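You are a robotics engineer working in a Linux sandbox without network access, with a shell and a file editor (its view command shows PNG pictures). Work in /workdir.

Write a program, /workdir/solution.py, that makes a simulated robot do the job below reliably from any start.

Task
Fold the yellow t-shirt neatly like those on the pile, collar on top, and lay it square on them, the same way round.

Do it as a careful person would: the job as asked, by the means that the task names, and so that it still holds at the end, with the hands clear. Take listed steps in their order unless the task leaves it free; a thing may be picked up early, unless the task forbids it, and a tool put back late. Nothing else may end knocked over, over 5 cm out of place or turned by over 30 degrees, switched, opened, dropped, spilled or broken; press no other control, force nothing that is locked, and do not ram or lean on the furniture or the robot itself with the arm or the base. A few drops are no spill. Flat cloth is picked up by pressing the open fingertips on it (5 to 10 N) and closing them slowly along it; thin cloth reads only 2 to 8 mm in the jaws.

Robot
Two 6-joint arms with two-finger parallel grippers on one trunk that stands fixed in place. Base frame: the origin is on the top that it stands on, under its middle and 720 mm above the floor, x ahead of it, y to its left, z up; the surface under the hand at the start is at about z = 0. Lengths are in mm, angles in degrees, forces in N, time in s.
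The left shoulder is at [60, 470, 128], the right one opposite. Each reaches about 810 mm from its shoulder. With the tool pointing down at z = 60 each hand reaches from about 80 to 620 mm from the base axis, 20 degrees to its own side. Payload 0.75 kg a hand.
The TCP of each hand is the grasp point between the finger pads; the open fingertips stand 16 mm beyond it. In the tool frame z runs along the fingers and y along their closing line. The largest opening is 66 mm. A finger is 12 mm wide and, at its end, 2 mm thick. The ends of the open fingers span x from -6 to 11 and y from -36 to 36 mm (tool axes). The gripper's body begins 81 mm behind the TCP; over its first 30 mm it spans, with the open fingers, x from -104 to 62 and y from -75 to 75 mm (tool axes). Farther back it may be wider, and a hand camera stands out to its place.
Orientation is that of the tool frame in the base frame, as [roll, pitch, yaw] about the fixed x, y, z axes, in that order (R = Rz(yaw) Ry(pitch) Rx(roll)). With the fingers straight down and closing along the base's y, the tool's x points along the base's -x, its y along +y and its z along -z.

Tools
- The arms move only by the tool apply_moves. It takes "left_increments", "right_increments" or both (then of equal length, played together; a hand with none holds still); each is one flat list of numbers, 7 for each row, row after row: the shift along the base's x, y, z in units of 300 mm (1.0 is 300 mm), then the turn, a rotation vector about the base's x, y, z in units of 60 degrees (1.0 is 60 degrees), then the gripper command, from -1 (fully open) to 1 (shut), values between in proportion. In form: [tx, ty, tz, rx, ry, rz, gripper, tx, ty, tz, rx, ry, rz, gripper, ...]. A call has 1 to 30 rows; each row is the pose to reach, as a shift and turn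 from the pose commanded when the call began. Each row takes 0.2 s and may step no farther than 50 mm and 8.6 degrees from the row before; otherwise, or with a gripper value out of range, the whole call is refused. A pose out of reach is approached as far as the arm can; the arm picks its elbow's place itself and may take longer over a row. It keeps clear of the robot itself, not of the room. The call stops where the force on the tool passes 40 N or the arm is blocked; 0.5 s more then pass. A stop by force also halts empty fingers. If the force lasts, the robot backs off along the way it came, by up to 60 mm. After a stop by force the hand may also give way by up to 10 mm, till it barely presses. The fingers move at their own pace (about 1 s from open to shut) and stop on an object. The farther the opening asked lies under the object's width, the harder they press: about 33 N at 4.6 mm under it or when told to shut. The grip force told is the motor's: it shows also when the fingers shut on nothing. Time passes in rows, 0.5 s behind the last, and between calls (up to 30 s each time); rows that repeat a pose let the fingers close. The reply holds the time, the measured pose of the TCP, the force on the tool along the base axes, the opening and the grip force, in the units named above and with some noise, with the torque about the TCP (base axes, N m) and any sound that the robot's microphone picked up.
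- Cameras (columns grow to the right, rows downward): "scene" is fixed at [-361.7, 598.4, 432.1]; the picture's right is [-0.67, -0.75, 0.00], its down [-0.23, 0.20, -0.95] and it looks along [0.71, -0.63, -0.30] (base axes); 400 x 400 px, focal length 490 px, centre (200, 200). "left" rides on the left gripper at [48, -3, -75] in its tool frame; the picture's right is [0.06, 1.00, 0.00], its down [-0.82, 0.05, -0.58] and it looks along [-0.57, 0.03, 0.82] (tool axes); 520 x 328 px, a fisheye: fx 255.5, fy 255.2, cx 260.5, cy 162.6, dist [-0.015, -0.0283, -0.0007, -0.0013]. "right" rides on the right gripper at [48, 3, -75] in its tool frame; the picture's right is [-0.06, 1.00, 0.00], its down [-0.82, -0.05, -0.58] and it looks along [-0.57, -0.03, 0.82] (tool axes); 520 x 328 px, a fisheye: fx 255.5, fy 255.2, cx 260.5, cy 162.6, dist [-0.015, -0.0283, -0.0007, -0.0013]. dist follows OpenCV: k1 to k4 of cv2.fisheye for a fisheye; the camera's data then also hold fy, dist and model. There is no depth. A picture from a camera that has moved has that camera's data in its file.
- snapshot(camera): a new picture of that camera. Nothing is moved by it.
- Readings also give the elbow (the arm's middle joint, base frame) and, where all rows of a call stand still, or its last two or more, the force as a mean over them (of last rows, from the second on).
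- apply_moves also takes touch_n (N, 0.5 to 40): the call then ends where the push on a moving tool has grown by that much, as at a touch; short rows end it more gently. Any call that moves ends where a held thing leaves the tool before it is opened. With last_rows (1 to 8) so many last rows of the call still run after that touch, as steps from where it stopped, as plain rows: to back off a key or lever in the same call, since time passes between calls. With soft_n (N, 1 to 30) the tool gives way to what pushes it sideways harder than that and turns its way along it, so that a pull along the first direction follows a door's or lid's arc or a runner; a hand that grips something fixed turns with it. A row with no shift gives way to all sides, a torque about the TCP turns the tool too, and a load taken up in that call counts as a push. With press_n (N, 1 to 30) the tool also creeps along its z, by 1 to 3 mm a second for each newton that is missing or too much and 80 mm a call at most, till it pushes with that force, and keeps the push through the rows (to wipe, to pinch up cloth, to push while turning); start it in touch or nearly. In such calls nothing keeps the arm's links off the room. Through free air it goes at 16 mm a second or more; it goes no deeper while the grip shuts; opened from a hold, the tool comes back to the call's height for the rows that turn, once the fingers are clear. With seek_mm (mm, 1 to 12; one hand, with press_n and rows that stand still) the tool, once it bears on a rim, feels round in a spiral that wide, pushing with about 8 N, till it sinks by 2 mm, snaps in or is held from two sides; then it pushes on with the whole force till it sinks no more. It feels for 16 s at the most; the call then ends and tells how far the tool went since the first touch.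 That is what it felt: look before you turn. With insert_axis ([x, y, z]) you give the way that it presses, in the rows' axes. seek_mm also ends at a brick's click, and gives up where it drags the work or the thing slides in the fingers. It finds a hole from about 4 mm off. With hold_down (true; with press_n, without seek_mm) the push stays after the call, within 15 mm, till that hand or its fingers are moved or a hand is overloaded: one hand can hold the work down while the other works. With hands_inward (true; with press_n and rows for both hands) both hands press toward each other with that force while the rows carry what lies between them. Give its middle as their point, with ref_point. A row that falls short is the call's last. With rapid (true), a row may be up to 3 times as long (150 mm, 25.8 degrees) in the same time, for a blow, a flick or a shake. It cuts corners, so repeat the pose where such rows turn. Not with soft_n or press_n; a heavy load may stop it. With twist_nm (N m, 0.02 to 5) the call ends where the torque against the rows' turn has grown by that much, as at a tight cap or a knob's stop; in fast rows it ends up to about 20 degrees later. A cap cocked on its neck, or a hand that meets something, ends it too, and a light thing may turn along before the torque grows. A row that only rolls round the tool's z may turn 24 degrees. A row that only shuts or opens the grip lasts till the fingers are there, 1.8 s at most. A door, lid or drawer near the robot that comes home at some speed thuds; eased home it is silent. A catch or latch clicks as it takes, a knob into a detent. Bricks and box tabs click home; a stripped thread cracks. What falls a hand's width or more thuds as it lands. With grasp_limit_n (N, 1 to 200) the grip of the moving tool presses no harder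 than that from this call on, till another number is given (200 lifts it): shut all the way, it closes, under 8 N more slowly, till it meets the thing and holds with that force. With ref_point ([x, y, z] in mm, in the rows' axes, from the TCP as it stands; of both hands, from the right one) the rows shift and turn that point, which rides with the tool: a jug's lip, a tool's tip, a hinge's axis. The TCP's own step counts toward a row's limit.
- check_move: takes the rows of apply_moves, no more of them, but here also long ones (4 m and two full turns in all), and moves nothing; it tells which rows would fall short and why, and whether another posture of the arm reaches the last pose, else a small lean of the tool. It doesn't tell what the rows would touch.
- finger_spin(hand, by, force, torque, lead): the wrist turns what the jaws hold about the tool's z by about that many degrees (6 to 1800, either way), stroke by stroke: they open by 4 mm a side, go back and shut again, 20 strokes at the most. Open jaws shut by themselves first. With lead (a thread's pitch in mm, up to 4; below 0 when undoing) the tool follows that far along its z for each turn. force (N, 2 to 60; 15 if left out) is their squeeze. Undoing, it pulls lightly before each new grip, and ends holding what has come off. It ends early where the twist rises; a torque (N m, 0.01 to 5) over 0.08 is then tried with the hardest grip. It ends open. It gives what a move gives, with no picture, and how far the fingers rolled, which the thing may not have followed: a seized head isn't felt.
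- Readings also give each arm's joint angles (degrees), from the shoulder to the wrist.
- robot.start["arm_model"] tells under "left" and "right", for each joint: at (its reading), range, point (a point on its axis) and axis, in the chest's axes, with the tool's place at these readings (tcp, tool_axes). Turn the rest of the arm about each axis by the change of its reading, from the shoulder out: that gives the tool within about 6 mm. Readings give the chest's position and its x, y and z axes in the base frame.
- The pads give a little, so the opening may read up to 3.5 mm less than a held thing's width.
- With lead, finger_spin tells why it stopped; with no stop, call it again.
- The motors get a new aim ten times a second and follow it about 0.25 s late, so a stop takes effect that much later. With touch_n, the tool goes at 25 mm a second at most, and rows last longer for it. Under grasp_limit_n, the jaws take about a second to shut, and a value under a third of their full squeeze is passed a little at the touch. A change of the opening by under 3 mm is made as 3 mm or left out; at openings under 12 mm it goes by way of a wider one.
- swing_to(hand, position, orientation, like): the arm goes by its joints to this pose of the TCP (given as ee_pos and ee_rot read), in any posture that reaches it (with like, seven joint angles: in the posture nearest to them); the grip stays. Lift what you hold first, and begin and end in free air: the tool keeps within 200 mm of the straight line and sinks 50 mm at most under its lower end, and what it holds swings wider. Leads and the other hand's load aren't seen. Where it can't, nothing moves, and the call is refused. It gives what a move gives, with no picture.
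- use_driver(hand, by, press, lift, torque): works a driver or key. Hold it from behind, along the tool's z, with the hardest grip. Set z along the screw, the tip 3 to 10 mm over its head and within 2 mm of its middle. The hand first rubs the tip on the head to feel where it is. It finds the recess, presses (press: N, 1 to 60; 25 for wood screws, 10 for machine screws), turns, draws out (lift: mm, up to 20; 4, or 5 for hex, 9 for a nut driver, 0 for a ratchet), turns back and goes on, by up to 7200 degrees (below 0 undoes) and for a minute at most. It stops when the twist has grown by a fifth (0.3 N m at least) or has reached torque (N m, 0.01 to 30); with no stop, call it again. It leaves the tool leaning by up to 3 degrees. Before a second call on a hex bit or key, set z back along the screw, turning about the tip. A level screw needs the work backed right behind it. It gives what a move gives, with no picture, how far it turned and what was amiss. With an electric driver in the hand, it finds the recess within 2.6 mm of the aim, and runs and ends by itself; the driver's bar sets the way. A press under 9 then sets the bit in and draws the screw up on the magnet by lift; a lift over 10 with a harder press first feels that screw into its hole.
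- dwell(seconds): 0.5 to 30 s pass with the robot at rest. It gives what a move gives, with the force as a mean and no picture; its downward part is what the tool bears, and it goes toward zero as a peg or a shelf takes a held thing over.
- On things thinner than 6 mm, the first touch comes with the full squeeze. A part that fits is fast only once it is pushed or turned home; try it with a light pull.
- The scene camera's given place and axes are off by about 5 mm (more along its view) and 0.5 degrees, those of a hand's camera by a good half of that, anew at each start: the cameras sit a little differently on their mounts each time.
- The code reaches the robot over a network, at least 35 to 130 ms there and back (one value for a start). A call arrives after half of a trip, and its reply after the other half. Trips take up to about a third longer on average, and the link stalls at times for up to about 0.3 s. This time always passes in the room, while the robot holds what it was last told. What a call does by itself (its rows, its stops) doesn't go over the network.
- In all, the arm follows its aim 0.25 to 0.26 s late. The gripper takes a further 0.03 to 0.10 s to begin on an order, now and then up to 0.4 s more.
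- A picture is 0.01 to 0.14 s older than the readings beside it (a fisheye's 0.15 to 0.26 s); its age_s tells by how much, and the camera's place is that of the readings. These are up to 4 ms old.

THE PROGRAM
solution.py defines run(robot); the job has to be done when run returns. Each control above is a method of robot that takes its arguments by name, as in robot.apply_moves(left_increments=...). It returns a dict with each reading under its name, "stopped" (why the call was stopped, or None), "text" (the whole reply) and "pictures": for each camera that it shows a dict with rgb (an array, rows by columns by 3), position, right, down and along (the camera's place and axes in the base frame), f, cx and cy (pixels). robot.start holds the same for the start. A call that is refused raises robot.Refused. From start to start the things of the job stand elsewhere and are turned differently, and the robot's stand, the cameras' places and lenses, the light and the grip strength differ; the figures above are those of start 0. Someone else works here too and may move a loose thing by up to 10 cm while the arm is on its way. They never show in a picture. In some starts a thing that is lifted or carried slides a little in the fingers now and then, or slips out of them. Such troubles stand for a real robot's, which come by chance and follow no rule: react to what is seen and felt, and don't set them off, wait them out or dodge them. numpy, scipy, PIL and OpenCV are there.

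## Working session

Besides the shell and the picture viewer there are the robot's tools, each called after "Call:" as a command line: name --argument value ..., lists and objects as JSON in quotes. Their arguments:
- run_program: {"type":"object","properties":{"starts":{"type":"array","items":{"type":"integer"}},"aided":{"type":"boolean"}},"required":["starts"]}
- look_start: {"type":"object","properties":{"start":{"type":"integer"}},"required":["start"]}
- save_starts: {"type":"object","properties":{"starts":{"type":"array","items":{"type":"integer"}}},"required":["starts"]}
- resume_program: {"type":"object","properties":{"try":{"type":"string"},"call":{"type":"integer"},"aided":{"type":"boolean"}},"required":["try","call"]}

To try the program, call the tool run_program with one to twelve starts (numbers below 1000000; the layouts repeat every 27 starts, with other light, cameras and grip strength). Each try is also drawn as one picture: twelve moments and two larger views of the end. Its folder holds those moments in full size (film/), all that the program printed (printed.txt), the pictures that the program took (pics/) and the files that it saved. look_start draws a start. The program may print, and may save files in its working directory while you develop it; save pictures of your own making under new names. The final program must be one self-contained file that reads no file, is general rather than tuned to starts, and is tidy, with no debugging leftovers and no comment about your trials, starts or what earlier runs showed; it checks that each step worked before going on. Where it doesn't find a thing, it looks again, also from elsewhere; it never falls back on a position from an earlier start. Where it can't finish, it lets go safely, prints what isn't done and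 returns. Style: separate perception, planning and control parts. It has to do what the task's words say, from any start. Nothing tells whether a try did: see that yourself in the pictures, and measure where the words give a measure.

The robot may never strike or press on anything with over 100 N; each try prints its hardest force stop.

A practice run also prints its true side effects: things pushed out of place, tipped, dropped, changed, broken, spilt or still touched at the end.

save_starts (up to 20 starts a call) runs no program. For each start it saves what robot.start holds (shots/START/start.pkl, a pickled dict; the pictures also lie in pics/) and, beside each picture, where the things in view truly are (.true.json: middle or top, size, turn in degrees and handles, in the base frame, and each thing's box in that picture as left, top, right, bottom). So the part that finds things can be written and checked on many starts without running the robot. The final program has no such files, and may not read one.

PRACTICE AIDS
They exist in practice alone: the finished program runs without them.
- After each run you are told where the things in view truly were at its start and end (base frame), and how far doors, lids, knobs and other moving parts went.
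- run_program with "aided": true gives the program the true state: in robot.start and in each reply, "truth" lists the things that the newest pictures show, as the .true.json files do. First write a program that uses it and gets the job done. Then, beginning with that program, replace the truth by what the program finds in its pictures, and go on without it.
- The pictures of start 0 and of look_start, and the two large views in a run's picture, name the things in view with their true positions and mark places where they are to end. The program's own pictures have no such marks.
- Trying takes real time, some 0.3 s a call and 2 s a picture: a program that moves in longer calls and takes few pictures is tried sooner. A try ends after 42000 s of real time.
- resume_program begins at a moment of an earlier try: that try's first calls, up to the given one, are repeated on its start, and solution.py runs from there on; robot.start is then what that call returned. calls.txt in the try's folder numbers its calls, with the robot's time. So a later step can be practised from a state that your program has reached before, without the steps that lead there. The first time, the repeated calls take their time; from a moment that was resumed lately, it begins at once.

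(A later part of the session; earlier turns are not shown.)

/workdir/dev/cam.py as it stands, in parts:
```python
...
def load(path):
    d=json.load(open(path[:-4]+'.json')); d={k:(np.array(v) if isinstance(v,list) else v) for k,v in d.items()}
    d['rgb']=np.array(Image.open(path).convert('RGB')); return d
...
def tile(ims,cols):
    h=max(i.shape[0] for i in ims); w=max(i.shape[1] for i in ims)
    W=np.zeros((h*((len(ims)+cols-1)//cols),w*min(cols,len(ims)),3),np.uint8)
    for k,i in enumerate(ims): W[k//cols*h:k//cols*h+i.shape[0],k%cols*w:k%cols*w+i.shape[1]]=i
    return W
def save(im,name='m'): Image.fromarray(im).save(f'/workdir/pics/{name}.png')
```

```bash
cd /workdir; ls; ls dev; ls runs | tail -30; wc -l dev/*.py solution.py
```

```text
dev
pics
runs
shots
solution.py
start0
__pycache__
ba.py
ba_0.pkl
ba_1.pkl
ba_11.pkl
ba_13.pkl
ba_17.pkl
ba_19.pkl
ba_2.pkl
ba_20.pkl
ba_26.pkl
ba_4.pkl
ba_6.pkl
ba_9.pkl
cam.py
exp13.py
fitm.py
fitm2.py
fric.py
kin.py
lib0.py
mo.py
mock.py
mont.py
ov.py
views.py
012_start26
012_start4
012_start6
012_start9
013_start1
013_start13
013_start17
013_start19
013_start2
013_start20
013_start22
013_start25
013_start4
013_start6
013_start7
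013_start9
014_start13
015_start22
016_start0
016_start10
016_start14
016_start15
016_start17
016_start2
016_start21
016_start22
016_start3
016_start4
016_start5
016_start6
   75 dev/ba.py
   48 dev/cam.py
   50 dev/exp13.py
   41 dev/fitm.py
   38 dev/fitm2.py
   34 dev/fric.py
   20 dev/kin.py
  100 dev/lib0.py
  131 dev/mo.py
   28 dev/mock.py
   16 dev/mont.py
   13 dev/ov.py
   30 dev/views.py
   51 solution.py
  675 total
```

```bash
cd /workdir; cat dev/mo.py; cat dev/lib0.py
```

```text
import numpy as np, time, pickle, os, builtins
from scipy.spatial.transform import Rotation as Rot, Slerp
from lib0 import Rz,Ry,Rx,R_of,azim,SH,H,L1,A1,fk,print
SG={'left':1,'right':-1}
UP=np.array([0,0,1.])
def ang(v): return float(np.degrees(np.arctan2(v[1],v[0])))
def dirv(a): return np.array([np.cos(np.radians(a)),np.sin(np.radians(a))])
def wrap(a,p=360): return (a+p/2)%p-p/2
def P3(xy,z): return np.array([xy[0],xy[1],z],float)
def ori(yaw,tilt=0): return Rz(yaw)@Ry(180-tilt)
def turn(A,B): return float(np.degrees(np.arccos(np.clip((np.trace(A@B.T)-1)/2,-1,1))))
def ik(h,p,R):
    w=np.asarray(p)-199.7*R[:,2]-SH[h]
    az=np.degrees(np.arctan2(w[1],w[0])); r=np.hypot(w[0],w[1]); d=np.linalg.norm(w)
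    c=(d*d-L1*L1-300**2)/(2*L1*300)
    if abs(c)>1: return None,-20-(d-606)
    e=np.degrees(np.arccos(c)); q4=e+A1
    q2=np.degrees(np.arctan2(r,w[2]))-np.degrees(np.arctan2(300*np.sin(np.radians(e)),L1+300*c))-A1
    M=(Rz(az)@Ry(q2+q4)).T@R
    a=np.degrees(np.arctan2(M[1,2],M[0,2])); b=np.degrees(np.arccos(np.clip(M[2,2],-1,1))); cc=np.degrees(np.arctan2(M[2,1],-M[2,0]))
    s=-SG[h]
    return np.array([s*az,q2,0,q4,s*a,b,s*cc]),min(68-q2,q2+100,170-q4,e-18,123-b,b-12,172-abs(cc),160-abs(a))
def lean(h,p,R,t):
    az=azim(h,p); return Rz(az)@Ry(-t)@Rz(-az)@R
def need_lean(h,p,R):
    for t in np.arange(0,111,2.5):
        if ik(h,p,lean(h,p,R,t))[1]>=0: return t
    raise ValueError(f'unreachable {h} {p}')
def grasp_pose(h,xy,axis,z=0,maxdev=45,prefer=None):
    """axis: azimuth of the ridge (across the closing direction). returns yaw,tilt"""
    best=None; az=azim(h,xy)
    for dev in sorted(np.arange(-maxdev,maxdev+1,7.5),key=abs):
        for yaw in (axis+dev,axis+dev+180):
            for tilt in np.arange(0,43,3):
                R=ori(yaw,tilt)
                if min(ik(h,P3(xy,zz)-16*R[:,2],R)[1] for zz in (z-3,z+45))>=0:
                    c=abs(dev)+.6*tilt+.05*abs(wrap(yaw-(az if prefer is None else prefer)))
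                    if best is None or c<best[0]: best=(c,az+wrap(yaw-az),tilt)
                    break
    if best is None: raise ValueError(f'no grasp {h} {xy}')
    return best[1:]
def G(w): return 1-w/33
class Hands:
    def __init__(s, robot):
        s.r=robot; s.last=robot.start; s.n=0; s.log=[]
        s.p={h:s.pos(h) for h in H}; s.R={h:s.rot(h) for h in H}
        s.g={h:G(s.last[h+'_grip_width']) if s.last[h+'_grip_width']>12 else 1. for h in H}
        s.g={h:float(np.clip(s.g[h],-1,1)) for h in H}
        s.truth=robot.start.get('truth'); s.t={h:0. for h in H}
    def pos(s,h): return np.array(s.last[h+'_ee_pos'],float)
    def rot(s,h): return R_of(s.last[h+'_ee_rot'])
    def tip(s,h): return s.pos(h)+16*s.rot(h)[:,2]
    def rows(s,rows,**kw):
        N=max(len(L) for L in rows.values())
        rows={h:L+[L[-1]]*(N-len(L)) for h,L in rows.items()}
        for i in range(0,N,30):
            a={h+'_increments':[float(v) for p,R,g in L[i:i+30] for v in [*((p-s.p[h])/300),*(Rot.from_matrix(R@s.R[h].T).as_rotvec(degrees=True)/60),g]] for h,L in rows.items()}
            t=time.time(); r=s.last=s.r.apply_moves(**a,**kw); s.n+=1
            short=[f'{k}:{v}' for k,v in r.items() if 'reach' in k or 'sound' in k]
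            for h,L in rows.items(): s.p[h],s.R[h],s.g[h]=L[i:i+30][-1]
            print(f"[{s.n}] t={r['time_s']} real {time.time()-t:.0f}",r['stopped'] or '',*[f"{h[0]} p{s.pos(h)} e{s.pos(h)-s.p[h]} F{np.array(r[h+'_wrist_force'])} w{r[h+'_grip_width']}" for h in rows],*short)
            bad=r['stopped'] or any('reach' in k for k in short)
            for h in rows:
                if bad: s.p[h],s.R[h]=s.pos(h),s.rot(h)
                elif 'press_n' in kw: s.p[h]=s.p[h]+UP*(s.pos(h)-s.p[h]-2*UP)[2]
                elif i+30>=N: s.p[h]=s.p[h]+.3*(s.pos(h)-s.p[h])
            if bad: break
        return r
    def plan(s,ways,step=40,deg=7.5):
        """ways: hand -> list of (tip, R) ; leaned outward where needed"""
        K=len(next(iter(ways.values()))); D={}
        for h,W in ways.items():
            p0=s.p[h]+16*s.R[h][:,2]; W=[(p0,lean(h,p0,s.R[h],-s.t[h]))]+list(W); ps=[];Rs=[]
            for k in range(1,len(W)):
                if W[k][1] is None: W[k]=(W[k][0],W[k-1][1])
            for (p0,R0),(p1,R1) in zip(W,W[1:]):
                rv=Rot.from_matrix(R1@R0.T).as_rotvec()
                for u in np.arange(1,13)/12: ps.append(p0+(p1-p0)*u); Rs.append(Rot.from_rotvec(rv*u).as_matrix()@R0)
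            t=np.array([need_lean(h,p-16*R[:,2],R) for p,R in zip(ps,Rs)])
            d=np.r_[0,np.cumsum(np.linalg.norm(np.diff(ps,axis=0),axis=1))]
            t=np.maximum((t[None]-.15*np.abs(d[:,None]-d[None])).max(1),s.t[h]-.15*d); s.t[h]=t[-1]
            Rs=[lean(h,p,R,k) for p,R,k in zip(ps,Rs,t)]
            D[h]=([s.p[h]]+[p-16*R[:,2] for p,R in zip(ps,Rs)],[s.R[h]]+Rs)
        steps=np.broadcast_to(step,K).repeat(12)
        c=np.max([np.maximum(np.linalg.norm(np.diff(P,axis=0),axis=1)/steps,[turn(a,b)/deg for a,b in zip(Rs,Rs[1:])]) for P,Rs in D.values()],0)
        c=np.r_[0,np.cumsum(c+1e-6)]; n=int(np.ceil(c[-1])); u=np.minimum(np.arange(1,n+1)/n*c[-1],c[-1])
        out={}
        for h,(P,Rs) in D.items():
            P=np.array(P); RR=Slerp(c,Rot.from_matrix(Rs))(u).as_matrix()
            out[h]=[(np.array([np.interp(x,c,P[:,k]) for k in range(3)]),R,s.g[h]) for x,R in zip(u,RR)]
        return out
    def follow(s,ways,step=40,hold=0,**kw):
        rows=s.plan(ways,step)
        return s.rows({h:L+[L[-1]]*hold for h,L in rows.items()},**kw)
    def travel(s,goal,grip=-1,hold=0):
        Q={}
        for h,(p,R) in goal.items():
            s.t[h]=need_lean(h,p-16*R[:,2],R); R=lean(h,p,R,s.t[h]); q1,m=ik(h,p-16*R[:,2],R)
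            if m<-4: raise ValueError(f'unreachable {h} {p} {q1} {m}')
            q0=ik(h,s.p[h],s.R[h])[0]
            if q0 is None: q0=np.array(s.last[h+'_joint angles'])
            Q[h]=(q0,q1)
        for n in range(1,200):
            rows={h:[(*fk(h,a+(b-a)*k/n),grip) for k in range(0,n+1)] for h,(a,b) in Q.items()}
            if all(np.linalg.norm(u[0]-v[0])<45 and turn(u[1],v[1])<8 for L in rows.values() for u,v in zip(L,L[1:])): break
        return s.rows({h:L[1:]+[L[-1]]*hold for h,L in rows.items()})
    def unlock(s,h):
        q=np.array(s.last[h+'_joint angles'])
        if q[3]>20: return
        a=q.copy(); a[5]=126; a[3]=max(a[3],A1); b=a+[0,-15,0,30,0,0,0]
        s.rows({h:[(*fk(h,x),s.g[h]) for x in [q+(a-q)*k/2 for k in (1,2)]+[a+(b-a)*k/5 for k in range(1,6)]]})
    def grip(s,hs,w,n=1,**kw): return s.rows({h:[(s.p[h],s.R[h],G(w))]*n for h in hs},**kw)
    def snap(s,c,tag=''):
        r=s.r.snapshot(camera=c); s.n+=1
        s.log.append(dict(n=s.n,cam=c,tag=tag,pic=r['pictures'][c],truth=r.get('truth'),read={k:v for k,v in s.last.items() if k not in('pictures','text')}))
        pickle.dump(s.log,open('log.pkl','wb'))
        y=[t for t in r.get('truth',[]) if t['name'][0]=='y']
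        if y: s.Y=y[0]; print(f'[{s.n}]',tag,c,{k:(np.array(y[0][k]).astype(int).tolist() if k!='lies_open' else y[0][k]) for k in('own_corners','neck','lies_open','top_z')})
        return r['pictures'][c]
    def pinch(s,T,force=5,z=0):
        """T: hand -> (xy, R); hands are above"""
        s.follow({h:[(P3(xy,z+35),R),(P3(xy,z+7),R)] for h,(xy,R) in T.items()},step=[40,20])
        s.rows({h:[(s.p[h],s.R[h],s.g[h])]*3+[(s.p[h],s.R[h],1)] for h in T},press_n=force)
def view(h,p,tilt=45,spin=160):
    az=azim(h,p); return (np.array(p,float),Rz(az)@Ry(-tilt)@Rz(SG[h]*spin)@Ry(180))
def layout(robot):
    import json,glob
    c=[t for t in robot.start['truth'] if t['name'][0]=='y'][0]['centre']
    for i in range(27):
        for t in json.load(open(f'/workdir/shots/{i}/pics/000_scene.true.json'))['things']:
            if t['name'][0]=='y' and np.abs(np.array(t['centre'])-c).max()<2: return i
import numpy as np, time, pickle, os
from scipy.spatial.transform import Rotation as Rot
np.set_printoptions(precision=1,suppress=True,linewidth=200)
import builtins
def print(*a,**k):
    with open('log.txt','a') as f: builtins.print(*a,file=f)
H=('left','right')
SH={'left':np.array([60,470,128.]),'right':np.array([60,-470,128.])}
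def Rz(a): return Rot.from_euler('z',a,degrees=True).as_matrix()
def Ry(a): return Rot.from_euler('y',a,degrees=True).as_matrix()
def Rx(a): return Rot.from_euler('x',a,degrees=True).as_matrix()
def R_of(rpy): return Rot.from_euler('xyz', rpy, degrees=True).as_matrix()
def ori(yaw=0,tilt=0,az=None):
    """fingers down, camera looking toward azimuth yaw; then tips tilted toward azimuth az"""
    az=yaw if az is None else az
    return Rz(az)@Ry(-tilt)@Rz(yaw-az)@Ry(180)
def azim(h,p): return np.degrees(np.arctan2(p[1]-SH[h][1],p[0]-SH[h][0]))
L1=np.hypot(59.5,300); A1=np.degrees(np.arctan2(59.5,300))
def ik(h,p,R):
    w=np.array(p)-199.7*R[:,2]-SH[h]
    az=np.degrees(np.arctan2(w[1],w[0])); r=np.hypot(w[0],w[1]); d=np.linalg.norm(w)
    c=(d*d-L1*L1-300**2)/(2*L1*300)
    if abs(c)>1: return None,-1-(d-606)
    e=np.degrees(np.arccos(c)); q4=e+A1
    q2=np.degrees(np.arctan2(r,w[2]))-np.degrees(np.arctan2(300*np.sin(np.radians(e)),L1+300*c))-A1
    M=(Rz(az)@Ry(q2+q4)).T@R
    a,b,cc=Rot.from_matrix(M).as_euler('ZYZ',degrees=True)
    s=-1 if h=='left' else 1
    q=np.array([s*az,q2,0,q4,s*a,b,s*cc])
    m=min(70-q2,q2+104,178-q4,e-8,126-b,175-abs(cc),175-abs(a))
    return q,m
class Arms:
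    def __init__(s, robot):
        s.r=robot; s.last=robot.start; s.n=0; s.log=[]
        s.sync(robot.start)
        s.g={h:float(np.clip(1-robot.start[h+'_grip_width']/33,-1,1)) if robot.start[h+'_grip_width']>12 else 1. for h in H}
    def sync(s,r):
        s.p={h:np.array(r[h+'_ee_pos'],float) for h in H}
        s.R={h:R_of(r[h+'_ee_rot']) for h in H}; s.last=r
    def rows(s,rows,**kw):
        a={}
        for h,L in rows.items():
            a[h+'_increments']=[float(v) for p,R,g in L for v in [*((np.array(p)-s.p[h])/300),*(Rot.from_matrix(R@s.R[h].T).as_rotvec(degrees=True)/60),g]]
            s.g[h]=L[-1][2]
        t=time.time()
        r=s.r.apply_moves(**a,**kw); s.n+=1
        s.sync(r)
        print(f"[{s.n}] t={r['time_s']} real {time.time()-t:.1f}",r['stopped'] or '',*[f"{h[0]} p{s.p[h]} err{s.p[h]-rows[h][-1][0]} F{np.array(r[h+'_wrist_force'])} w{r[h+'_grip_width']}" for h in rows],*[f'{k}:{v}' for k,v in r.items() if 'reach' in k or 'sound' in k or 'touch' in k or 'press' in k],flush=True)
        return r
    def move(s, step=40, turn=8, hold=0, kw={}, **goal):
        n=1; G={}
        for h,(p,R,g) in goal.items():
            p=s.p[h] if p is None else np.array(p,float); R=s.R[h] if R is None else R; g=s.g[h] if g is None else g
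            G[h]=(p,R,g)
            n=max(n,int(np.ceil(np.linalg.norm(p-s.p[h])/step)),int(np.ceil(np.degrees(Rot.from_matrix(R@s.R[h].T).magnitude())/turn)))
        rows={}
        for h,(p,R,g) in G.items():
            rv=Rot.from_matrix(R@s.R[h].T).as_rotvec()
            rows[h]=[(s.p[h]+(p-s.p[h])*k/n,Rot.from_rotvec(rv*k/n).as_matrix()@s.R[h],g) for k in range(1,n+1)]+[(p,R,g)]*hold
        N=n+hold
        for i in range(0,N,30):
            r=s.rows({h:L[i:i+30] for h,L in rows.items()},**kw)
        return r
    def snap(s,c):
        r=s.r.snapshot(camera=c); s.n+=1
        s.log.append(dict(n=s.n,cam=c,pic=r['pictures'][c],truth=r.get('truth'),read={k:v for k,v in s.last.items() if k not in('pictures','text')}))
        pickle.dump(s.log,open('log.pkl','wb'))
        s.truth=r.get('truth')
        return r['pictures'][c]
    def jmove(s, step=42, turn=7.5, kw={}, **goal):
        Q={}
        for h,(p,R,g) in goal.items():
            q1,m=ik(h,p,R)
            if q1 is None or m<0: raise ValueError(f'unreachable {h} {p} {q1} {m}')
            Q[h]=(np.array(s.last[h+'_joint angles']),q1,s.g[h] if g is None else g)
        for n in range(1,200):
            rows={h:[(*fk(h,a+(b-a)*k/n),g) for k in range(0,n+1)] for h,(a,b,g) in Q.items()}
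            if all(np.linalg.norm(u[0]-v[0])<step and np.degrees(Rot.from_matrix(u[1]@v[1].T).magnitude())<turn for L in rows.values() for u,v in zip(L,L[1:])): break
        if n>28:
            m=n//2
            s.rows({h:L[1:m+1][:30] for h,L in rows.items()},**kw)
            return s.jmove(step,turn,kw,**goal)
        return s.rows({h:L[1:] for h,L in rows.items()},**kw)
def fk(h,q):
    s=-1 if h=='left' else 1
    A=Rz(s*q[0])@Ry(q[1]); B=A@Ry(q[3]); R=B@Rz(s*q[4])@Ry(q[5])@Rz(s*q[6])
    return SH[h]+A@[59.5,0,300]+300*B[:,2]+199.7*R[:,2],R
def swing(s,h,p,R):
    q,m=ik(h,p,R)
    t=time.time()
    r=s.r.swing_to(hand=h,position=[float(v) for v in p],orientation=[float(v) for v in Rot.from_matrix(R).as_euler('xyz',degrees=True)],like=[float(v) for v in q]); s.n+=1
    s.sync(r); print(f"[{s.n}] swing t={r['time_s']} real {time.time()-t:.1f}",r['stopped'],s.p[h],s.p[h]-p,r[h+'_joint angles'],q)
Arms.swing=swing
def unlock(s,h):
    q=np.array(s.last[h+'_joint angles'])
    if q[3]>20: return
    a=q.copy(); a[5]=127; a[3]=max(a[3],A1); b=a+[0,-15,0,30,0,0,0]
    L=[q+(a-q)*k/2 for k in (1,2)]+[a+(b-a)*k/5 for k in range(1,6)]
    r=s.rows({h:[(*fk(h,x),s.g[h]) for x in L]}); print(r[h+'_joint angles'],b)
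Arms.unlock=unlock
```

```bash
cd /workdir; cat dev/cam.py; cat dev/ba.py; cat dev/mock.py; cat solution.py
```

```text
import numpy as np, cv2, json
from PIL import Image
def load(path):
    d=json.load(open(path[:-4]+'.json')); d={k:(np.array(v) if isinstance(v,list) else v) for k,v in d.items()}
    d['rgb']=np.array(Image.open(path).convert('RGB')); return d
def axes(p): return np.array([p['right'],p['down'],p['along']],float)
def project(p,X):
    c=(np.asarray(X,float)-p['position'])@axes(p).T
    if p.get('model')=='fisheye':
        r=np.hypot(c[...,0],c[...,1])+1e-9; th=np.arctan2(r,c[...,2]); k=p['dist']; t2=th*th
        d=th*(1+t2*(k[0]+t2*(k[1]+t2*(k[2]+t2*k[3]))))
        d=np.where(th<1.3,d,1e3)
        return np.stack([p['cx']+p['f']*d*c[...,0]/r,p['cy']+p['fy']*d*c[...,1]/r],-1)
    z=np.maximum(c[...,2],1e-3)
    return np.stack([p['cx']+p['f']*c[...,0]/z,p['cy']+p['f']*c[...,1]/z],-1)
def rays(p,uv):
    uv=np.asarray(uv,float); x=(uv[...,0]-p['cx'])/p['f']; y=(uv[...,1]-p['cy'])/p.get('fy',p['f'])
    if p.get('model')=='fisheye':
        d=np.hypot(x,y)+1e-9; th=d.copy(); k=p['dist']
        for _ in range(12):
            t2=th*th; th=d/(1+t2*(k[0]+t2*(k[1]+t2*(k[2]+t2*k[3]))))
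        c=np.stack([np.sin(th)*x/d,np.sin(th)*y/d,np.cos(th)],-1)
    else:
        c=np.stack([x,y,np.ones_like(x)],-1); c/=np.linalg.norm(c,axis=-1,keepdims=True)
    return c@axes(p)
def onplane(p,uv,z=0):
    d=rays(p,uv); return p['position']+d*((z-p['position'][2])/d[...,2])[...,None]
def ortho(p,z=0,x=(-150,750),y=(-600,600),s=2.,img=None):
    X,Y=np.meshgrid(np.arange(x[1],x[0],-s),np.arange(y[1],y[0],-s),indexing='ij')
    uv=project(p,np.stack([X,Y,np.full_like(X,z)],-1)).astype(np.float32)
    return cv2.remap(p['rgb'] if img is None else img,uv[...,0],uv[...,1],cv2.INTER_CUBIC if img is None else cv2.INTER_LINEAR)
def grid(im,x=(-150,750),y=(-600,600),s=2.):
    im=im.copy()
    for gx in range(-1000,1000,100):
        for gy in range(-1000,1000,100):
            c=(int((y[1]-gy)/s),int((x[1]-gx)/s)); cv2.drawMarker(im,c,(0,0,255) if gx and gy else (255,255,255),cv2.MARKER_CROSS,5,1)
    return im
def mark(im,P,col=(255,0,255),x=(-150,750),y=(-600,600),s=2.,txt=None):
    for i,q in enumerate(P):
        c=(int((y[1]-q[1])/s),int((x[1]-q[0])/s)); cv2.circle(im,c,3,col,1)
        if txt: cv2.putText(im,txt[i],(c[0]+4,c[1]),0,.35,col)
    return im
def tile(ims,cols):
    h=max(i.shape[0] for i in ims); w=max(i.shape[1] for i in ims)
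    W=np.zeros((h*((len(ims)+cols-1)//cols),w*min(cols,len(ims)),3),np.uint8)
    for k,i in enumerate(ims): W[k//cols*h:k//cols*h+i.shape[0],k%cols*w:k%cols*w+i.shape[1]]=i
    return W
def save(im,name='m'): Image.fromarray(im).save(f'/workdir/pics/{name}.png')
import sys; sys.path.insert(0,'/workdir/dev')
from cam import *
import pickle,itertools
from scipy.spatial.transform import Rotation as Rot
from scipy.optimize import least_squares
from scipy.sparse import lil_matrix
S=3.;XR=(-60,740);YR=(-600,600)
def tablemask(rgb):
    hsv=cv2.cvtColor(cv2.GaussianBlur(rgb,(0,0),1),cv2.COLOR_RGB2HSV)
    m=(hsv[...,0]>35)&(hsv[...,0]<90)&(hsv[...,1]>30)&(hsv[...,2]>70)
    return cv2.erode(m.astype(np.uint8),np.ones((7,7)))
def texture(p):
    g=np.log(p['rgb'].astype(np.float32).mean(2)+5); m=tablemask(p['rgb']).astype(np.float32)
    o=ortho(p,0,XR,YR,S/2,img=g); w=(ortho(p,0,XR,YR,S/2,img=m)>.99).astype(np.float32)
    def bl(s): return cv2.GaussianBlur(o*w,(0,0),s)/(cv2.GaussianBlur(w,(0,0),s)+1e-4)
    d=((bl(1.6)-bl(8))*w)[::2,::2]; w=w[::2,::2]
    sd=np.median(np.abs(d[w>0]))*1.5
    d=d/sd; loc=cv2.GaussianBlur(np.minimum(d*d,100),(0,0),3)
    return (d/np.sqrt(1+loc*loc/4)).astype(np.float32),w
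def xy(rc): return np.stack([XR[1]-rc[...,0]*S,YR[1]-rc[...,1]*S,0*rc[...,0]],-1)
def match(a,b,search,P=16,step=16,thr=.5):
    (ta,wa),(tb,wb)=a,b; out=[]
    fa=cv2.blur(wa,(2*P+1,)*2); fb=cv2.blur(wb,(2*P+1,)*2)
    tbp=np.pad(tb,search+P)
    for r in range(P,ta.shape[0]-P,step):
        for c in range(P,ta.shape[1]-P,step):
            if fa[r,c]<.9 or fb[r,c]<.6: continue
            n=cv2.matchTemplate(tbp[r:r+2*(search+P)+1,c:c+2*(search+P)+1],ta[r-P:r+P+1,c-P:c+P+1],cv2.TM_CCOEFF_NORMED)
            _,v,_,(j,i)=cv2.minMaxLoc(n)
            if v<thr or min(i,j)==0 or max(i,j)==2*search: continue
            di=.5*(n[i-1,j]-n[i+1,j])/(n[i-1,j]-2*v+n[i+1,j]); dj=.5*(n[i,j-1]-n[i,j+1])/(n[i,j-1]-2*v+n[i,j+1])
            out.append((r,c,r+i+di-search,c+j+dj-search,v))
    return np.array(out).reshape(-1,5)
def adj(p,x):
    q=dict(p); R=Rot.from_rotvec(x[:3],degrees=True).as_matrix()
    for k in('right','down','along'): q[k]=R@p[k]
    q['position']=p['position']+x[3:]; return q
def solve(P,sig_rot,sig_pos):
    X=np.zeros((len(P),6))
    for search,thr in((30,.5),(12,.5),(4,.45)):
        Q=[adj(p,x) for p,x in zip(P,X)]; T=[texture(q) for q in Q]
        I=[];J=[];A=[];B=[]
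        for i,j in itertools.combinations(range(len(P)),2):
            m=match(T[i],T[j],search,thr=thr,step=24)
            if len(m)<4: continue
            _,inl=cv2.estimateAffine2D(m[:,:2].astype(np.float32),m[:,2:4].astype(np.float32),ransacReprojThreshold=2.)
            if inl is None or inl.sum()<5: continue
            m=m[inl[:,0]>0]
            I+=[i]*len(m);J+=[j]*len(m)
            A.append(rays(P[i],project(Q[i],xy(m[:,:2])))); B.append(rays(P[j],project(Q[j],xy(m[:,2:4]))))
        I=np.array(I);J=np.array(J);A=np.vstack(A);B=np.vstack(B); C=np.array([p['position'] for p in P])
        def hit(X,I,A):
            d=Rot.from_rotvec(X[I,:3],degrees=True).apply(A); c=C[I]+X[I,3:]
            return c[:,:2]-d[:,:2]*(c[:,2]/d[:,2])[:,None]
        for it in range(6):
            r=hit(X,I,A)-hit(X,J,B); w=1/(1+(r**2).sum(1)/(1.5 if it>2 else 30)**2)
            Jm=np.zeros((len(I),2,len(P)*6))
            for k in range(6):
                Y=X.copy();Y[:,k]+=1e-3
                Jm[np.arange(len(I)),:,I*6+k]=(hit(Y,I,A)-hit(X,I,A))/1e-3
                Jm[np.arange(len(I)),:,J*6+k]=-(hit(Y,J,B)-hit(X,J,B))/1e-3
            Jm=(Jm*np.sqrt(w)[:,None,None]).reshape(-1,len(P)*6)/2; rr=(r*np.sqrt(w)[:,None]).ravel()/2
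            pr=1/np.c_[np.repeat(sig_rot[:,None],3,1),np.repeat(sig_pos[:,None],3,1)].ravel()**2
            dx=np.linalg.solve(Jm.T@Jm+np.diag(pr),-Jm.T@rr-pr*X.ravel()); X=X+dx.reshape(-1,6)
        n=np.bincount(np.r_[I,J],minlength=len(P))
        print(search,len(I),'med res',np.median(np.linalg.norm(r,axis=1)).round(2),'unmatched',(n<20).sum())
    return X,n,(I,J,A,B)
if __name__=='__main__':
    np.set_printoptions(precision=1,suppress=True,linewidth=200)
    for st in sys.argv[1:]:
        L=pickle.load(open(f'/workdir/runs/012_start{st}/log.pkl','rb'))
        L=[e for e in L if e['cam']!='scene']+[e for e in L if e['cam']=='scene'][:1]
        sc=np.array([e['cam']=='scene' for e in L])
        X,n,M=solve([e['pic'] for e in L],np.where(sc,.4,4),np.where(sc,4,10))
        pickle.dump((L,X,n,M),open(f'/workdir/dev/ba_{st}.pkl','wb'))
"""kinematics-only stand-in for dry runs"""
import sys,pickle,json,runpy,os; sys.path.insert(0,'/workdir/dev')
import numpy as np
from scipy.spatial.transform import Rotation as Rot
import mo
class Mock:
    class Refused(Exception): pass
    def __init__(s,i,truths=()):
        s.start=pickle.load(open(f'/workdir/shots/{i}/start.pkl','rb')); s.start['truth']=json.load(open(f'/workdir/shots/{i}/pics/000_scene.true.json'))['things']
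        s.cur={k:v for k,v in s.start.items() if k!='pictures'}; s.truths=list(truths)
    def apply_moves(s,**a):
        r=dict(s.cur)
        for h in mo.H:
            if h+'_increments' not in a: continue
            M=np.array(a[h+'_increments']).reshape(-1,7); assert len(M)<=30
            p0=np.array(r[h+'_ee_pos']);R0=mo.R_of(r[h+'_ee_rot']); pp,RR=p0,R0
            for m in M:
                p=p0+m[:3]*300; R=Rot.from_rotvec(m[3:6]*60,degrees=True).as_matrix()@R0
                assert np.linalg.norm(p-pp)<50 and mo.turn(R,RR)<8.6,(np.linalg.norm(p-pp),mo.turn(R,RR))
                q,mg=mo.ik(h,p,R)
                if mg<-4: print('margin',h,p.round(),None if q is None else q.round(),round(mg))
                pp,RR=p,R
            r[h+'_ee_pos']=p.tolist(); r[h+'_ee_rot']=Rot.from_matrix(R).as_euler('xyz',degrees=True).tolist()
            if q is not None: r[h+'_joint angles']=q.tolist()
        r['time_s']=round(r['time_s']+.2*len(M)+.6,1); s.cur=r; return r
    def snapshot(s,camera):
        t=s.truths.pop(0) if s.truths else None
        return dict(pictures={camera:None},truth=[dict(name='y',own_corners=t,centre=np.mean(t,0),neck=[0,0,0],lies_open=0,top_z=0)] if t else [])
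import sys; sys.path.insert(0,'/workdir/dev')
from mo import *
class Pure(Hands):
    def rows(s,rows,**kw):
        N=max(len(L) for L in rows.values())
        rows={h:L+[L[-1]]*(N-len(L)) for h,L in rows.items()}
        for i in range(0,N,30):
            a={h+'_increments':[float(v) for p,R,g in L[i:i+30] for v in [*((p-s.p[h])/300),*(Rot.from_matrix(R@s.R[h].T).as_rotvec(degrees=True)/60),g]] for h,L in rows.items()}
            r=s.last=s.r.apply_moves(**a,**kw); s.n+=1
            s.mv.append(dict(tag=s.tag,cmd={h:L[i:i+30] for h,L in rows.items()},read={k:v for k,v in r.items() if k not in('pictures','truth')}))
            for h,L in rows.items(): s.p[h],s.R[h],s.g[h]=L[i:i+30][-1]
            if r['stopped'] or any('reach' in k for k in r):
                print(r['text'][-500:])
                for h in rows: s.p[h],s.R[h]=s.pos(h),s.rot(h)
                break
        pickle.dump(s.mv,open('mv.pkl','wb'))
        return r
SURVEY=[(((420,200,420),25,160),((420,-130,420),25,160)),
        (((450,140,400),42,150),((450,-120,400),42,150)),
        (((300,130,390),20,160),((300,-170,370),15,160)),
        (((210,190,300),15,150),((220,-210,300),15,150)),
        (((400,200,300),0,90),((400,-170,300),0,90)),
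        (((500,120,180),35,90),((500,-150,180),35,90)),
        (((450,200,200),0,0),((450,-170,200),0,0)),
        (((480,170,250),10,-80),((480,-170,250),10,-80))]
def run(robot):
    A=Pure(robot); A.mv=[]; A.tag='survey'; A.unlock('right'); rng=np.random.default_rng(int(robot.start['left_ee_pos'][0]*10))
    A.snap('scene','survey')
    for S in SURVEY:
        A.travel({h:view(h,*v) for h,v in zip(H,S)},hold=1)
        for h in H: A.snap(h,'survey')
    def touch(T):
        A.tag='hover'; A.travel({h:(P3(p,60),R) for h,(p,R) in T.items()},hold=1)
        for h in T: A.snap(h,'hover')
        A.tag='still'; A.rows({h:[(A.p[h],A.R[h],-1)] for h in T})
        for z in (20,8,2,-4,-10):
            A.tag=f'z{z}'; A.follow({h:[(P3(p,z),R)] for h,(p,R) in T.items()},step=20)
            if max(A.last[h+'_wrist_force'][2] for h in T)>18: break
        A.tag='up'; A.follow({h:[(P3(p,110),R)] for h,(p,R) in T.items()})
    for i in range(4):
        T={}
        for h in H:
            p=np.array([rng.uniform(380,600),SG[h]*rng.uniform(140,350)]); T[h]=(p,ori(*grasp_pose(h,p,rng.uniform(0,180),maxdev=90)))
        touch(T)
    for h,o in (H,H[::-1]):
        A.tag='park'; A.travel({o:(np.array([400,SG[o]*420,250]),ori(0))})
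        for i in range(2):
            a=np.radians(rng.uniform(45,60)); p=SH[h][:2]+rng.uniform(650,725)*np.array([np.cos(a),-SG[h]*np.sin(a)])
            touch({h:(p,ori(*grasp_pose(h,p,azim(h,p))))})
    A.tag='back'; A.travel({h:view(h,*v) for h,v in zip(H,SURVEY[0])},hold=1)
    for h in H: A.snap(h,'back')
```

```bash
cd /workdir; cat dev/exp13.py; cat dev/fitm.py; cat dev/fitm2.py; cat dev/ov.py; cat dev/views.py; cat shots/0/pics/000_scene.true.json; ls runs/013_start13 runs/013_start13/film
```

```text
import sys; sys.path.insert(0,'/workdir/dev')
from mo import *
def look(A,tag):
    A.travel({'left':view('left',[470,170,400],48),'right':view('right',[470,-170,400],48)},hold=2)
    A.snap('left',tag);A.snap('right',tag);A.snap('scene',tag)
def lay(A,ends,yaws,length,dx,drag,gap):
    """ends: final xy of the line's middle ; dx: +1 away from the robot, -1 toward"""
    def w(x,z): return {h:(np.array([x,ends[1]+SG[h]*gap/2,z]),ori(yaws[h])) for h in H}
    x1=ends[0]; x0=x1-dx*(length+drag-40)
    up={h:(A.tip(h)*[1,1,0]+[0,0,120],None) for h in H}
    W=[up,w(x0,length+30)]
    A.follow({h:[k[h] for k in W] for h in H},hold=2)
    A.snap('scene','hang')
    W=[w(x0+dx*50,length-20),w(x1-dx*drag,50),w(x1,12)]
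    A.follow({h:[k[h] for k in W] for h in H},step=[30,35,30])
    A.grip(H,30)
    A.follow({h:[(A.tip(h)+[0,0,90],None)] for h in H})
def run(robot):
    A=Hands(robot); k=layout(robot); A.unlock('right')
    Y=[t for t in robot.start['truth'] if t['name'][0]=='y'][0]
    c=np.array(Y['centre'])[:2]
    p=np.array(Y['own_corners'][3] if k%3!=2 else Y['corners'][0])[:2]
    d=(c-p)/np.linalg.norm(c-p); p=p+14*d
    R=ori(*grasp_pose('left',p,ang(d)))
    A.travel({'left':(P3(p,90),R),'right':view('right',[400,-200,250],30,0)})
    A.pinch({'left':(p,R)})
    A.follow({'left':[(P3(p+[20,0],200),R),(np.array([400,100,530]),ori(-90))]},hold=2)
    A.snap('scene','hang1')
    L=530-min(q[2] for q in A.Y['own_corners'])
    A.follow({'left':[(np.array([400,150,L-20]),ori(-90)),(np.array([400,300,L-170]),ori(-90))]},step=30)
    A.snap('scene','tail');A.snap('right','tail')
    oc=np.array(A.Y['own_corners']); i=np.argmax(np.linalg.norm(oc-A.tip('left'),axis=1)); t=oc[i,:2]
    d=A.tip('left')[:2]-t; d/=np.linalg.norm(d); t=t+16*d
    R=ori(*grasp_pose('right',t,ang(d)))
    A.travel({'right':(P3(t,70),R)},hold=1); A.snap('right','above')
    A.pinch({'right':(t,R)}); A.snap('right','pinched')
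    gap=L-25; print('gap',gap)
    lay(A,[610,0],{'left':-90,'right':90},290,1,50,gap)
    look(A,'U2')
    oc=np.array(A.Y['own_corners'])[:,:2]; c=np.array(A.Y['centre'])[:2]
    a=1 if i>1 else i; sl=2 if a==1 else 3
    T={}
    for h,j in (('right',a),('left',sl)):
        d=(c-oc[j])/np.linalg.norm(c-oc[j]); q=oc[j]+16*d
        T[h]=(q,ori(*grasp_pose(h,q,ang(d))))
    A.travel({h:(P3(q,70),R) for h,(q,R) in T.items()},hold=1);A.snap('left','above')
    A.pinch(T); A.snap('left','pinched')
    if k%2: lay(A,[300,40],{'left':-35,'right':35},370,-1,20,310)
    else: lay(A,[640,20],{'left':-35,'right':35},370,1,40,310)
    look(A,'U3')
import sys; sys.path.insert(0,'/workdir/dev')
import pickle,numpy as np
from scipy.spatial.transform import Rotation as Rot
from scipy.optimize import least_squares
from lib0 import Rz,Ry,SH
np.set_printoptions(precision=1,suppress=True,linewidth=220)
def chain(h,q):
    s=-1 if h=='left' else 1
    Z=Rz(s*q[0]);A=Z@Ry(q[1]); B=A@Ry(q[3]); C=B@Rz(s*q[4]); R=C@Ry(q[5])@Rz(s*q[6])
    e=SH[h]+A@[59.5,0,300]; w=e+300*B[:,2]; t=w+199.7*R[:,2]
    ax=np.array([Z[:,2],A[:,1],B[:,1],B[:,2],C[:,1],R[:,2]]); pt=np.array([SH[h],SH[h],e,w,w,w])
    return ax,pt,t,R,e,w
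def basis(h,q,cam):
    ax,pt,t,R,e,w=chain(h,q)
    tw=np.c_[ax,np.radians(np.cross(ax,cam-pt))]   # per deg
    com=[((SH[h]+e)/2,.8,2),((e+w)/2,.7,4),((w+t)/2,.9,6)]
    tq=np.array([sum(m*np.dot(np.cross(c-pt[j],[0,0,-9.81e-3]),ax[j]) for c,m,k in com if j<k) for j in range(6)])
    cols=[*tw,*(tw[j]*tq[j] for j in (1,2,3,4)),*[np.r_[R[:,k],0,0,0] for k in range(3)],*[np.r_[0,0,0,R[:,k]] for k in range(3)],*np.eye(6)[3:], tw[3]*np.tanh(tq[3]/.05),tw[4]*np.tanh(tq[4]/.05)]
    return np.array(cols).T
if __name__=='__main__':
  for st in (0,1,2,4,6,9,11,13,17,19,20,26):
    L,X,n,(I,J,A,B)=pickle.load(open(f'/workdir/dev/ba_{st}.pkl','rb'))
    K=21
    G=np.zeros((len(L),6,2*K+6))
    for i,e in enumerate(L):
        h=e['cam']
        if h=='scene': G[i,:,-6:]=np.eye(6)
        else: k=0 if h=='left' else K; G[i,:,k:k+K]=basis(h,e['read'][h+'_joint angles'],e['pic']['position'])
    C=np.array([e['pic']['position'] for e in L])
    sel=np.random.default_rng(0).choice(len(I),4000,replace=False); I,J,A,B=I[sel],J[sel],A[sel],B[sel]
    def hit(X,I,A):
        d=Rot.from_rotvec(X[I,:3],degrees=True).apply(A); c=C[I]+X[I,3:]
        return c[:,:2]-d[:,:2]*(c[:,2]/d[:,2])[:,None]
    out=[]
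    for name,sg in (('off',[3]*6+[1e-3]*4+[.3]*3+[3]*3+[1e-3]*3+[1e-3]*2),('sag',[3]*6+[.5]*4+[.3]*3+[3]*3+[1e-3]*3+[1e-3]*2),('all',[3]*6+[.5]*4+[.3]*3+[3]*3+[3]*3+[1]*2)):
        sg=np.array(sg*2+[.4]*3+[5]*3)
        def f(z): X=G@(z*sg); return np.r_[(hit(X,I,A)-hit(X,J,B)).ravel()/8,z]
        z=least_squares(f,np.zeros(len(sg)),loss='soft_l1',max_nfev=10).x
        r=np.linalg.norm(f(z)[:-len(sg)].reshape(-1,2)*8,axis=1); out.append(f'{name} {np.median(r):.1f}/{np.percentile(r,95):.1f}')
        if name=='sag': zz=z*sg
    print(st,*out,'L',zz[:10],zz[13:16],'R',zz[K:K+10],zz[K+13:K+16],'S',zz[-6:])
from fitm import *
from lib0 import R_of
allD=[]
for st in (0,1,2,4,6,9,11,13,17,19,20,26):
    L,X,n,_=pickle.load(open(f'/workdir/dev/ba_{st}.pkl','rb'))
    for h in('left','right'):
        D=[];prev=None
        for e,x,k in zip(L,X,n):
            if e['cam']!=h: continue
            q=np.array(e['read'][h+'_joint angles']); ax,pt,t,R,el,w=chain(h,q); tip=t+16*R[:,2]; c=e['pic']['position']
            d=np.r_[x[:3],x[3:]+np.cross(np.radians(x[:3]),tip-c)]
            B=basis(h,q,tip); dq=np.zeros(6) if prev is None else np.tanh((q-prev)[[0,1,3,4,5,6]]/3); prev=q
            D.append((d,B,dq,tip,k))
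        allD.append((st,h,D))
W=np.array([1/.4]*3+[1/2.]*3)
def fit(D,cols,sg,extra=None):
    A=np.vstack([(B[:,cols])*W[:,None] for d,B,dq,t,k in D]); b=np.concatenate([(d-(0 if extra is None else extra(B,dq)))*W for d,B,dq,t,k in D])
    return np.linalg.solve(A.T@A+np.diag(1/np.array(sg)**2),A.T@b)
def common(B,dq): return np.c_[B[:,6:10],B[:,19:21],B[:,:6]*dq]
cols=list(range(6))+list(range(10,19)); sg=[3]*6+[.3]*3+[3]*3+[4]*3
cw=np.zeros(12)
for it in range(30):
    A=[];b=[]
    for st,h,D in allD:
        D=[x for x in D if x[4]>20]
        z=fit(D,cols,sg,lambda B,dq:common(B,dq)@cw)
        for d,B,dq,t,k in D: A.append(common(B,dq)*W[:,None]); b.append((d-B[:,cols]@z)*W)
    cw=np.linalg.lstsq(np.vstack(A),np.concatenate(b),rcond=None)[0]
np.set_printoptions(precision=2)
print('common: sag',cw[:4],'lash grav',cw[4:6],'lash dir',cw[6:])
np.set_printoptions(precision=1)
for name,ex,ntr in(('raw',None,0),('off',None,4),('off',None,14),('com',lambda B,dq:common(B,dq)@cw,4),('com',lambda B,dq:common(B,dq)@cw,14)):
    E=[]
    for st,h,D in allD:
        z=fit([x for x in D[:ntr] if x[4]>20],cols,sg,ex) if ntr else np.zeros(len(cols))
        if ntr==14 and ex: print(st,h,z[:6],z[6:])
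        E+=[d-B[:,cols]@z-(0 if ex is None else ex(B,dq)) for d,B,dq,t,k in D[14:] if k>20]
    E=np.array(E); print(name,ntr,len(E),'mean',E.mean(0),'rms',np.sqrt((E**2).mean(0)),'xy 90%',np.percentile(np.hypot(E[:,3],E[:,4]),90).round(1))
import sys,pickle,glob; sys.path.insert(0,'/workdir/dev')
from cam import *
def ov(run,tag,cam,x=(100,760),y=(-400,400),s=2.,last=True):
    L=[e for e in pickle.load(open(run+'/log.pkl','rb')) if e['tag']==tag and e['cam']==cam]
    if not L: return None
    e=L[-1 if last else 0]; p={k:(np.array(v) if isinstance(v,list) else v) for k,v in e['pic'].items()}
    im=grid(ortho(p,0,x,y,s),x,y,s)
    Y=[t for t in (e['truth'] or []) if t['name'][0]=='y']
    if Y: mark(im,Y[0]['own_corners']+[Y[0]['neck']],x=x,y=y,s=s,txt='0123n')
    cv2.putText(im,run.split('_')[-1]+' '+tag,(3,12),0,.45,(255,0,0)); return im
if __name__=='__main__':
    ims=[ov(r,t,c) for r in sorted(glob.glob(f'/workdir/runs/{sys.argv[1]}_*')) for t in sys.argv[2].split(',') for c in sys.argv[3].split(',')]
    save(tile([i for i in ims if i is not None],int(sys.argv[4])))
from cam import *
from mo import *
import pickle
L=pickle.load(open('/workdir/runs/012_start0/log.pkl','rb'))
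P={h:[e['pic'] for e in L if e['cam']==h] for h in H}
FM={h:cv2.erode((np.percentile([p['rgb'].max(2) for p in P[h]],70,axis=0)>105).astype(np.uint8),np.ones((5,5))).astype(np.float32) for h in H}
MOUNT={'left':(np.array([48,-3,-75.]),np.array([[.06,1,0],[-.82,.05,-.58],[-.57,.03,.82]])),'right':(np.array([48,3,-75.]),np.array([[-.06,1,0],[-.82,-.05,-.58],[-.57,-.03,.82]]))}
def pic(h,tip,R):
    p=dict(P[h][0]); p['position']=tip-16*R[:,2]+R@MOUNT[h][0]; p['right'],p['down'],p['along']=MOUNT[h][1]@R.T; return p
def cover(h,tip,R,x=(-100,750),y=(-550,550),s=4.):
    p=pic(h,tip,R); m=ortho(p,0,x,y,s,img=FM[h])>.9
    X,Y=np.meshgrid(np.arange(x[1],x[0],-s),np.arange(y[1],y[0],-s),indexing='ij'); c=p['position']
    return m&(np.hypot(X-c[0],Y-c[1])<c[2]*1.0)
if __name__=='__main__':
    S=eval(sys.argv[1]) if 0 else None
    sets=[[((470,170,400),48,160),((470,-170,400),48,160)],
          [((420,200,420),25,160),((420,-130,420),25,160)],
          [((380,220,400),10,160),((380,-150,400),10,160)],
          [((330,130,400),25,160),((330,-200,380),10,160)],
          [((230,150,330),10,160),((230,-200,330),10,160)],
          [((330,200,330),0,0),((330,-200,330),0,0)],
          [((400,200,330),0,90),((400,-200,330),0,90)],
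          [((400,200,330),0,-90),((400,-200,330),0,-90)]]
    ims=[]
    for S in sets:
        ch=[]
        for h,(p,t,sp) in zip(H,S):
            tip,R=view(h,p,t,sp); print(h,ik(h,tip-16*R[:,2],R)); ch.append(cover(h,tip,R))
        ims.append(grid((np.dstack([ch[0],ch[1],0*ch[0]])*200).astype(np.uint8),(-100,750),(-550,550),4.))
    save(tile(ims,4))
{"time_s": 0.0, "things": [{"name": "yellow t-shirt", "centre": [143.0, 121.0, 22.0], "corners": [[244.0, 167.0, 11.0], [72.0, 229.0, 5.0], [36.0, 89.0, 15.0], [160.0, 27.0, 17.0]], "top_z": 65.0, "own_corners": [[96.0, 91.0, 3.0], [146.0, 127.0, 2.0], [184.0, 64.0, 1.0], [84.0, 229.0, 1.0]], "lies_open": 0.22, "neck": [184.0, 162.0, 2.0], "box": [151, 268, 280, 370]}, {"name": "folded t-shirt", "centre": [153.0, -220.0, 31.0], "size": [189.0, 229.0, 21.0], "yaw": -62.0, "tilt": 0, "foot_top_z": [21.0, 42.0], "box": [275, 224, 393, 273]}, {"name": "folded t-shirt", "centre": [155.0, -232.0, 10.0], "size": [189.0, 229.0, 21.0], "yaw": -65.0, "tilt": 0, "foot_top_z": [-2.0, 22.0], "box": [277, 247, 395, 283]}]}runs/013_start13:
calls.txt
film
film.png
log.pkl
log.txt
pics
printed.txt
solution.py

runs/013_start13/film:
00_0s.png
01_10s.png
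02_14s.png
03_14s.png
04_17s.png
05_25s.png
06_29s.png
07_36s.png
08_42s.png
09_42s.png
10_43s.png
11_43s.png
```

View /workdir/start0/pics/000_scene.png

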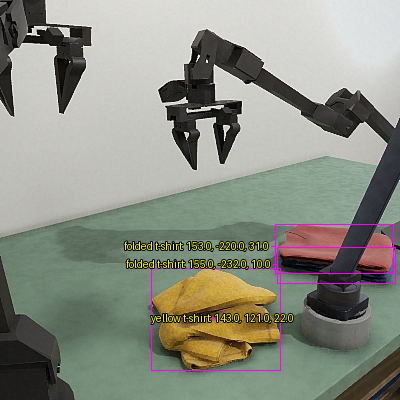

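```bash
cd /workdir; python3 dev/ov.py 013 U2,U3 left 4; cp pics/m.png pics/a.png; python3 - <<'E'
import sys; sys.path.insert(0,'dev')
from cam import *
import pickle,glob
ims=[]
for r in sorted(glob.glob('runs/013_*')):
    L=pickle.load(open(r+'/log.pkl','rb'))
    for e in L:
        if e['tag'] in('hang1','hang') : 
            im=e['pic']['rgb'].copy(); cv2.putText(im,r[-7:]+e['tag'],(3,12),0,.45,(255,0,0)); ims.append(cv2.resize(im,(300,300)))
save(tile(ims,6),'b')
E
```

```text
(no output)
```

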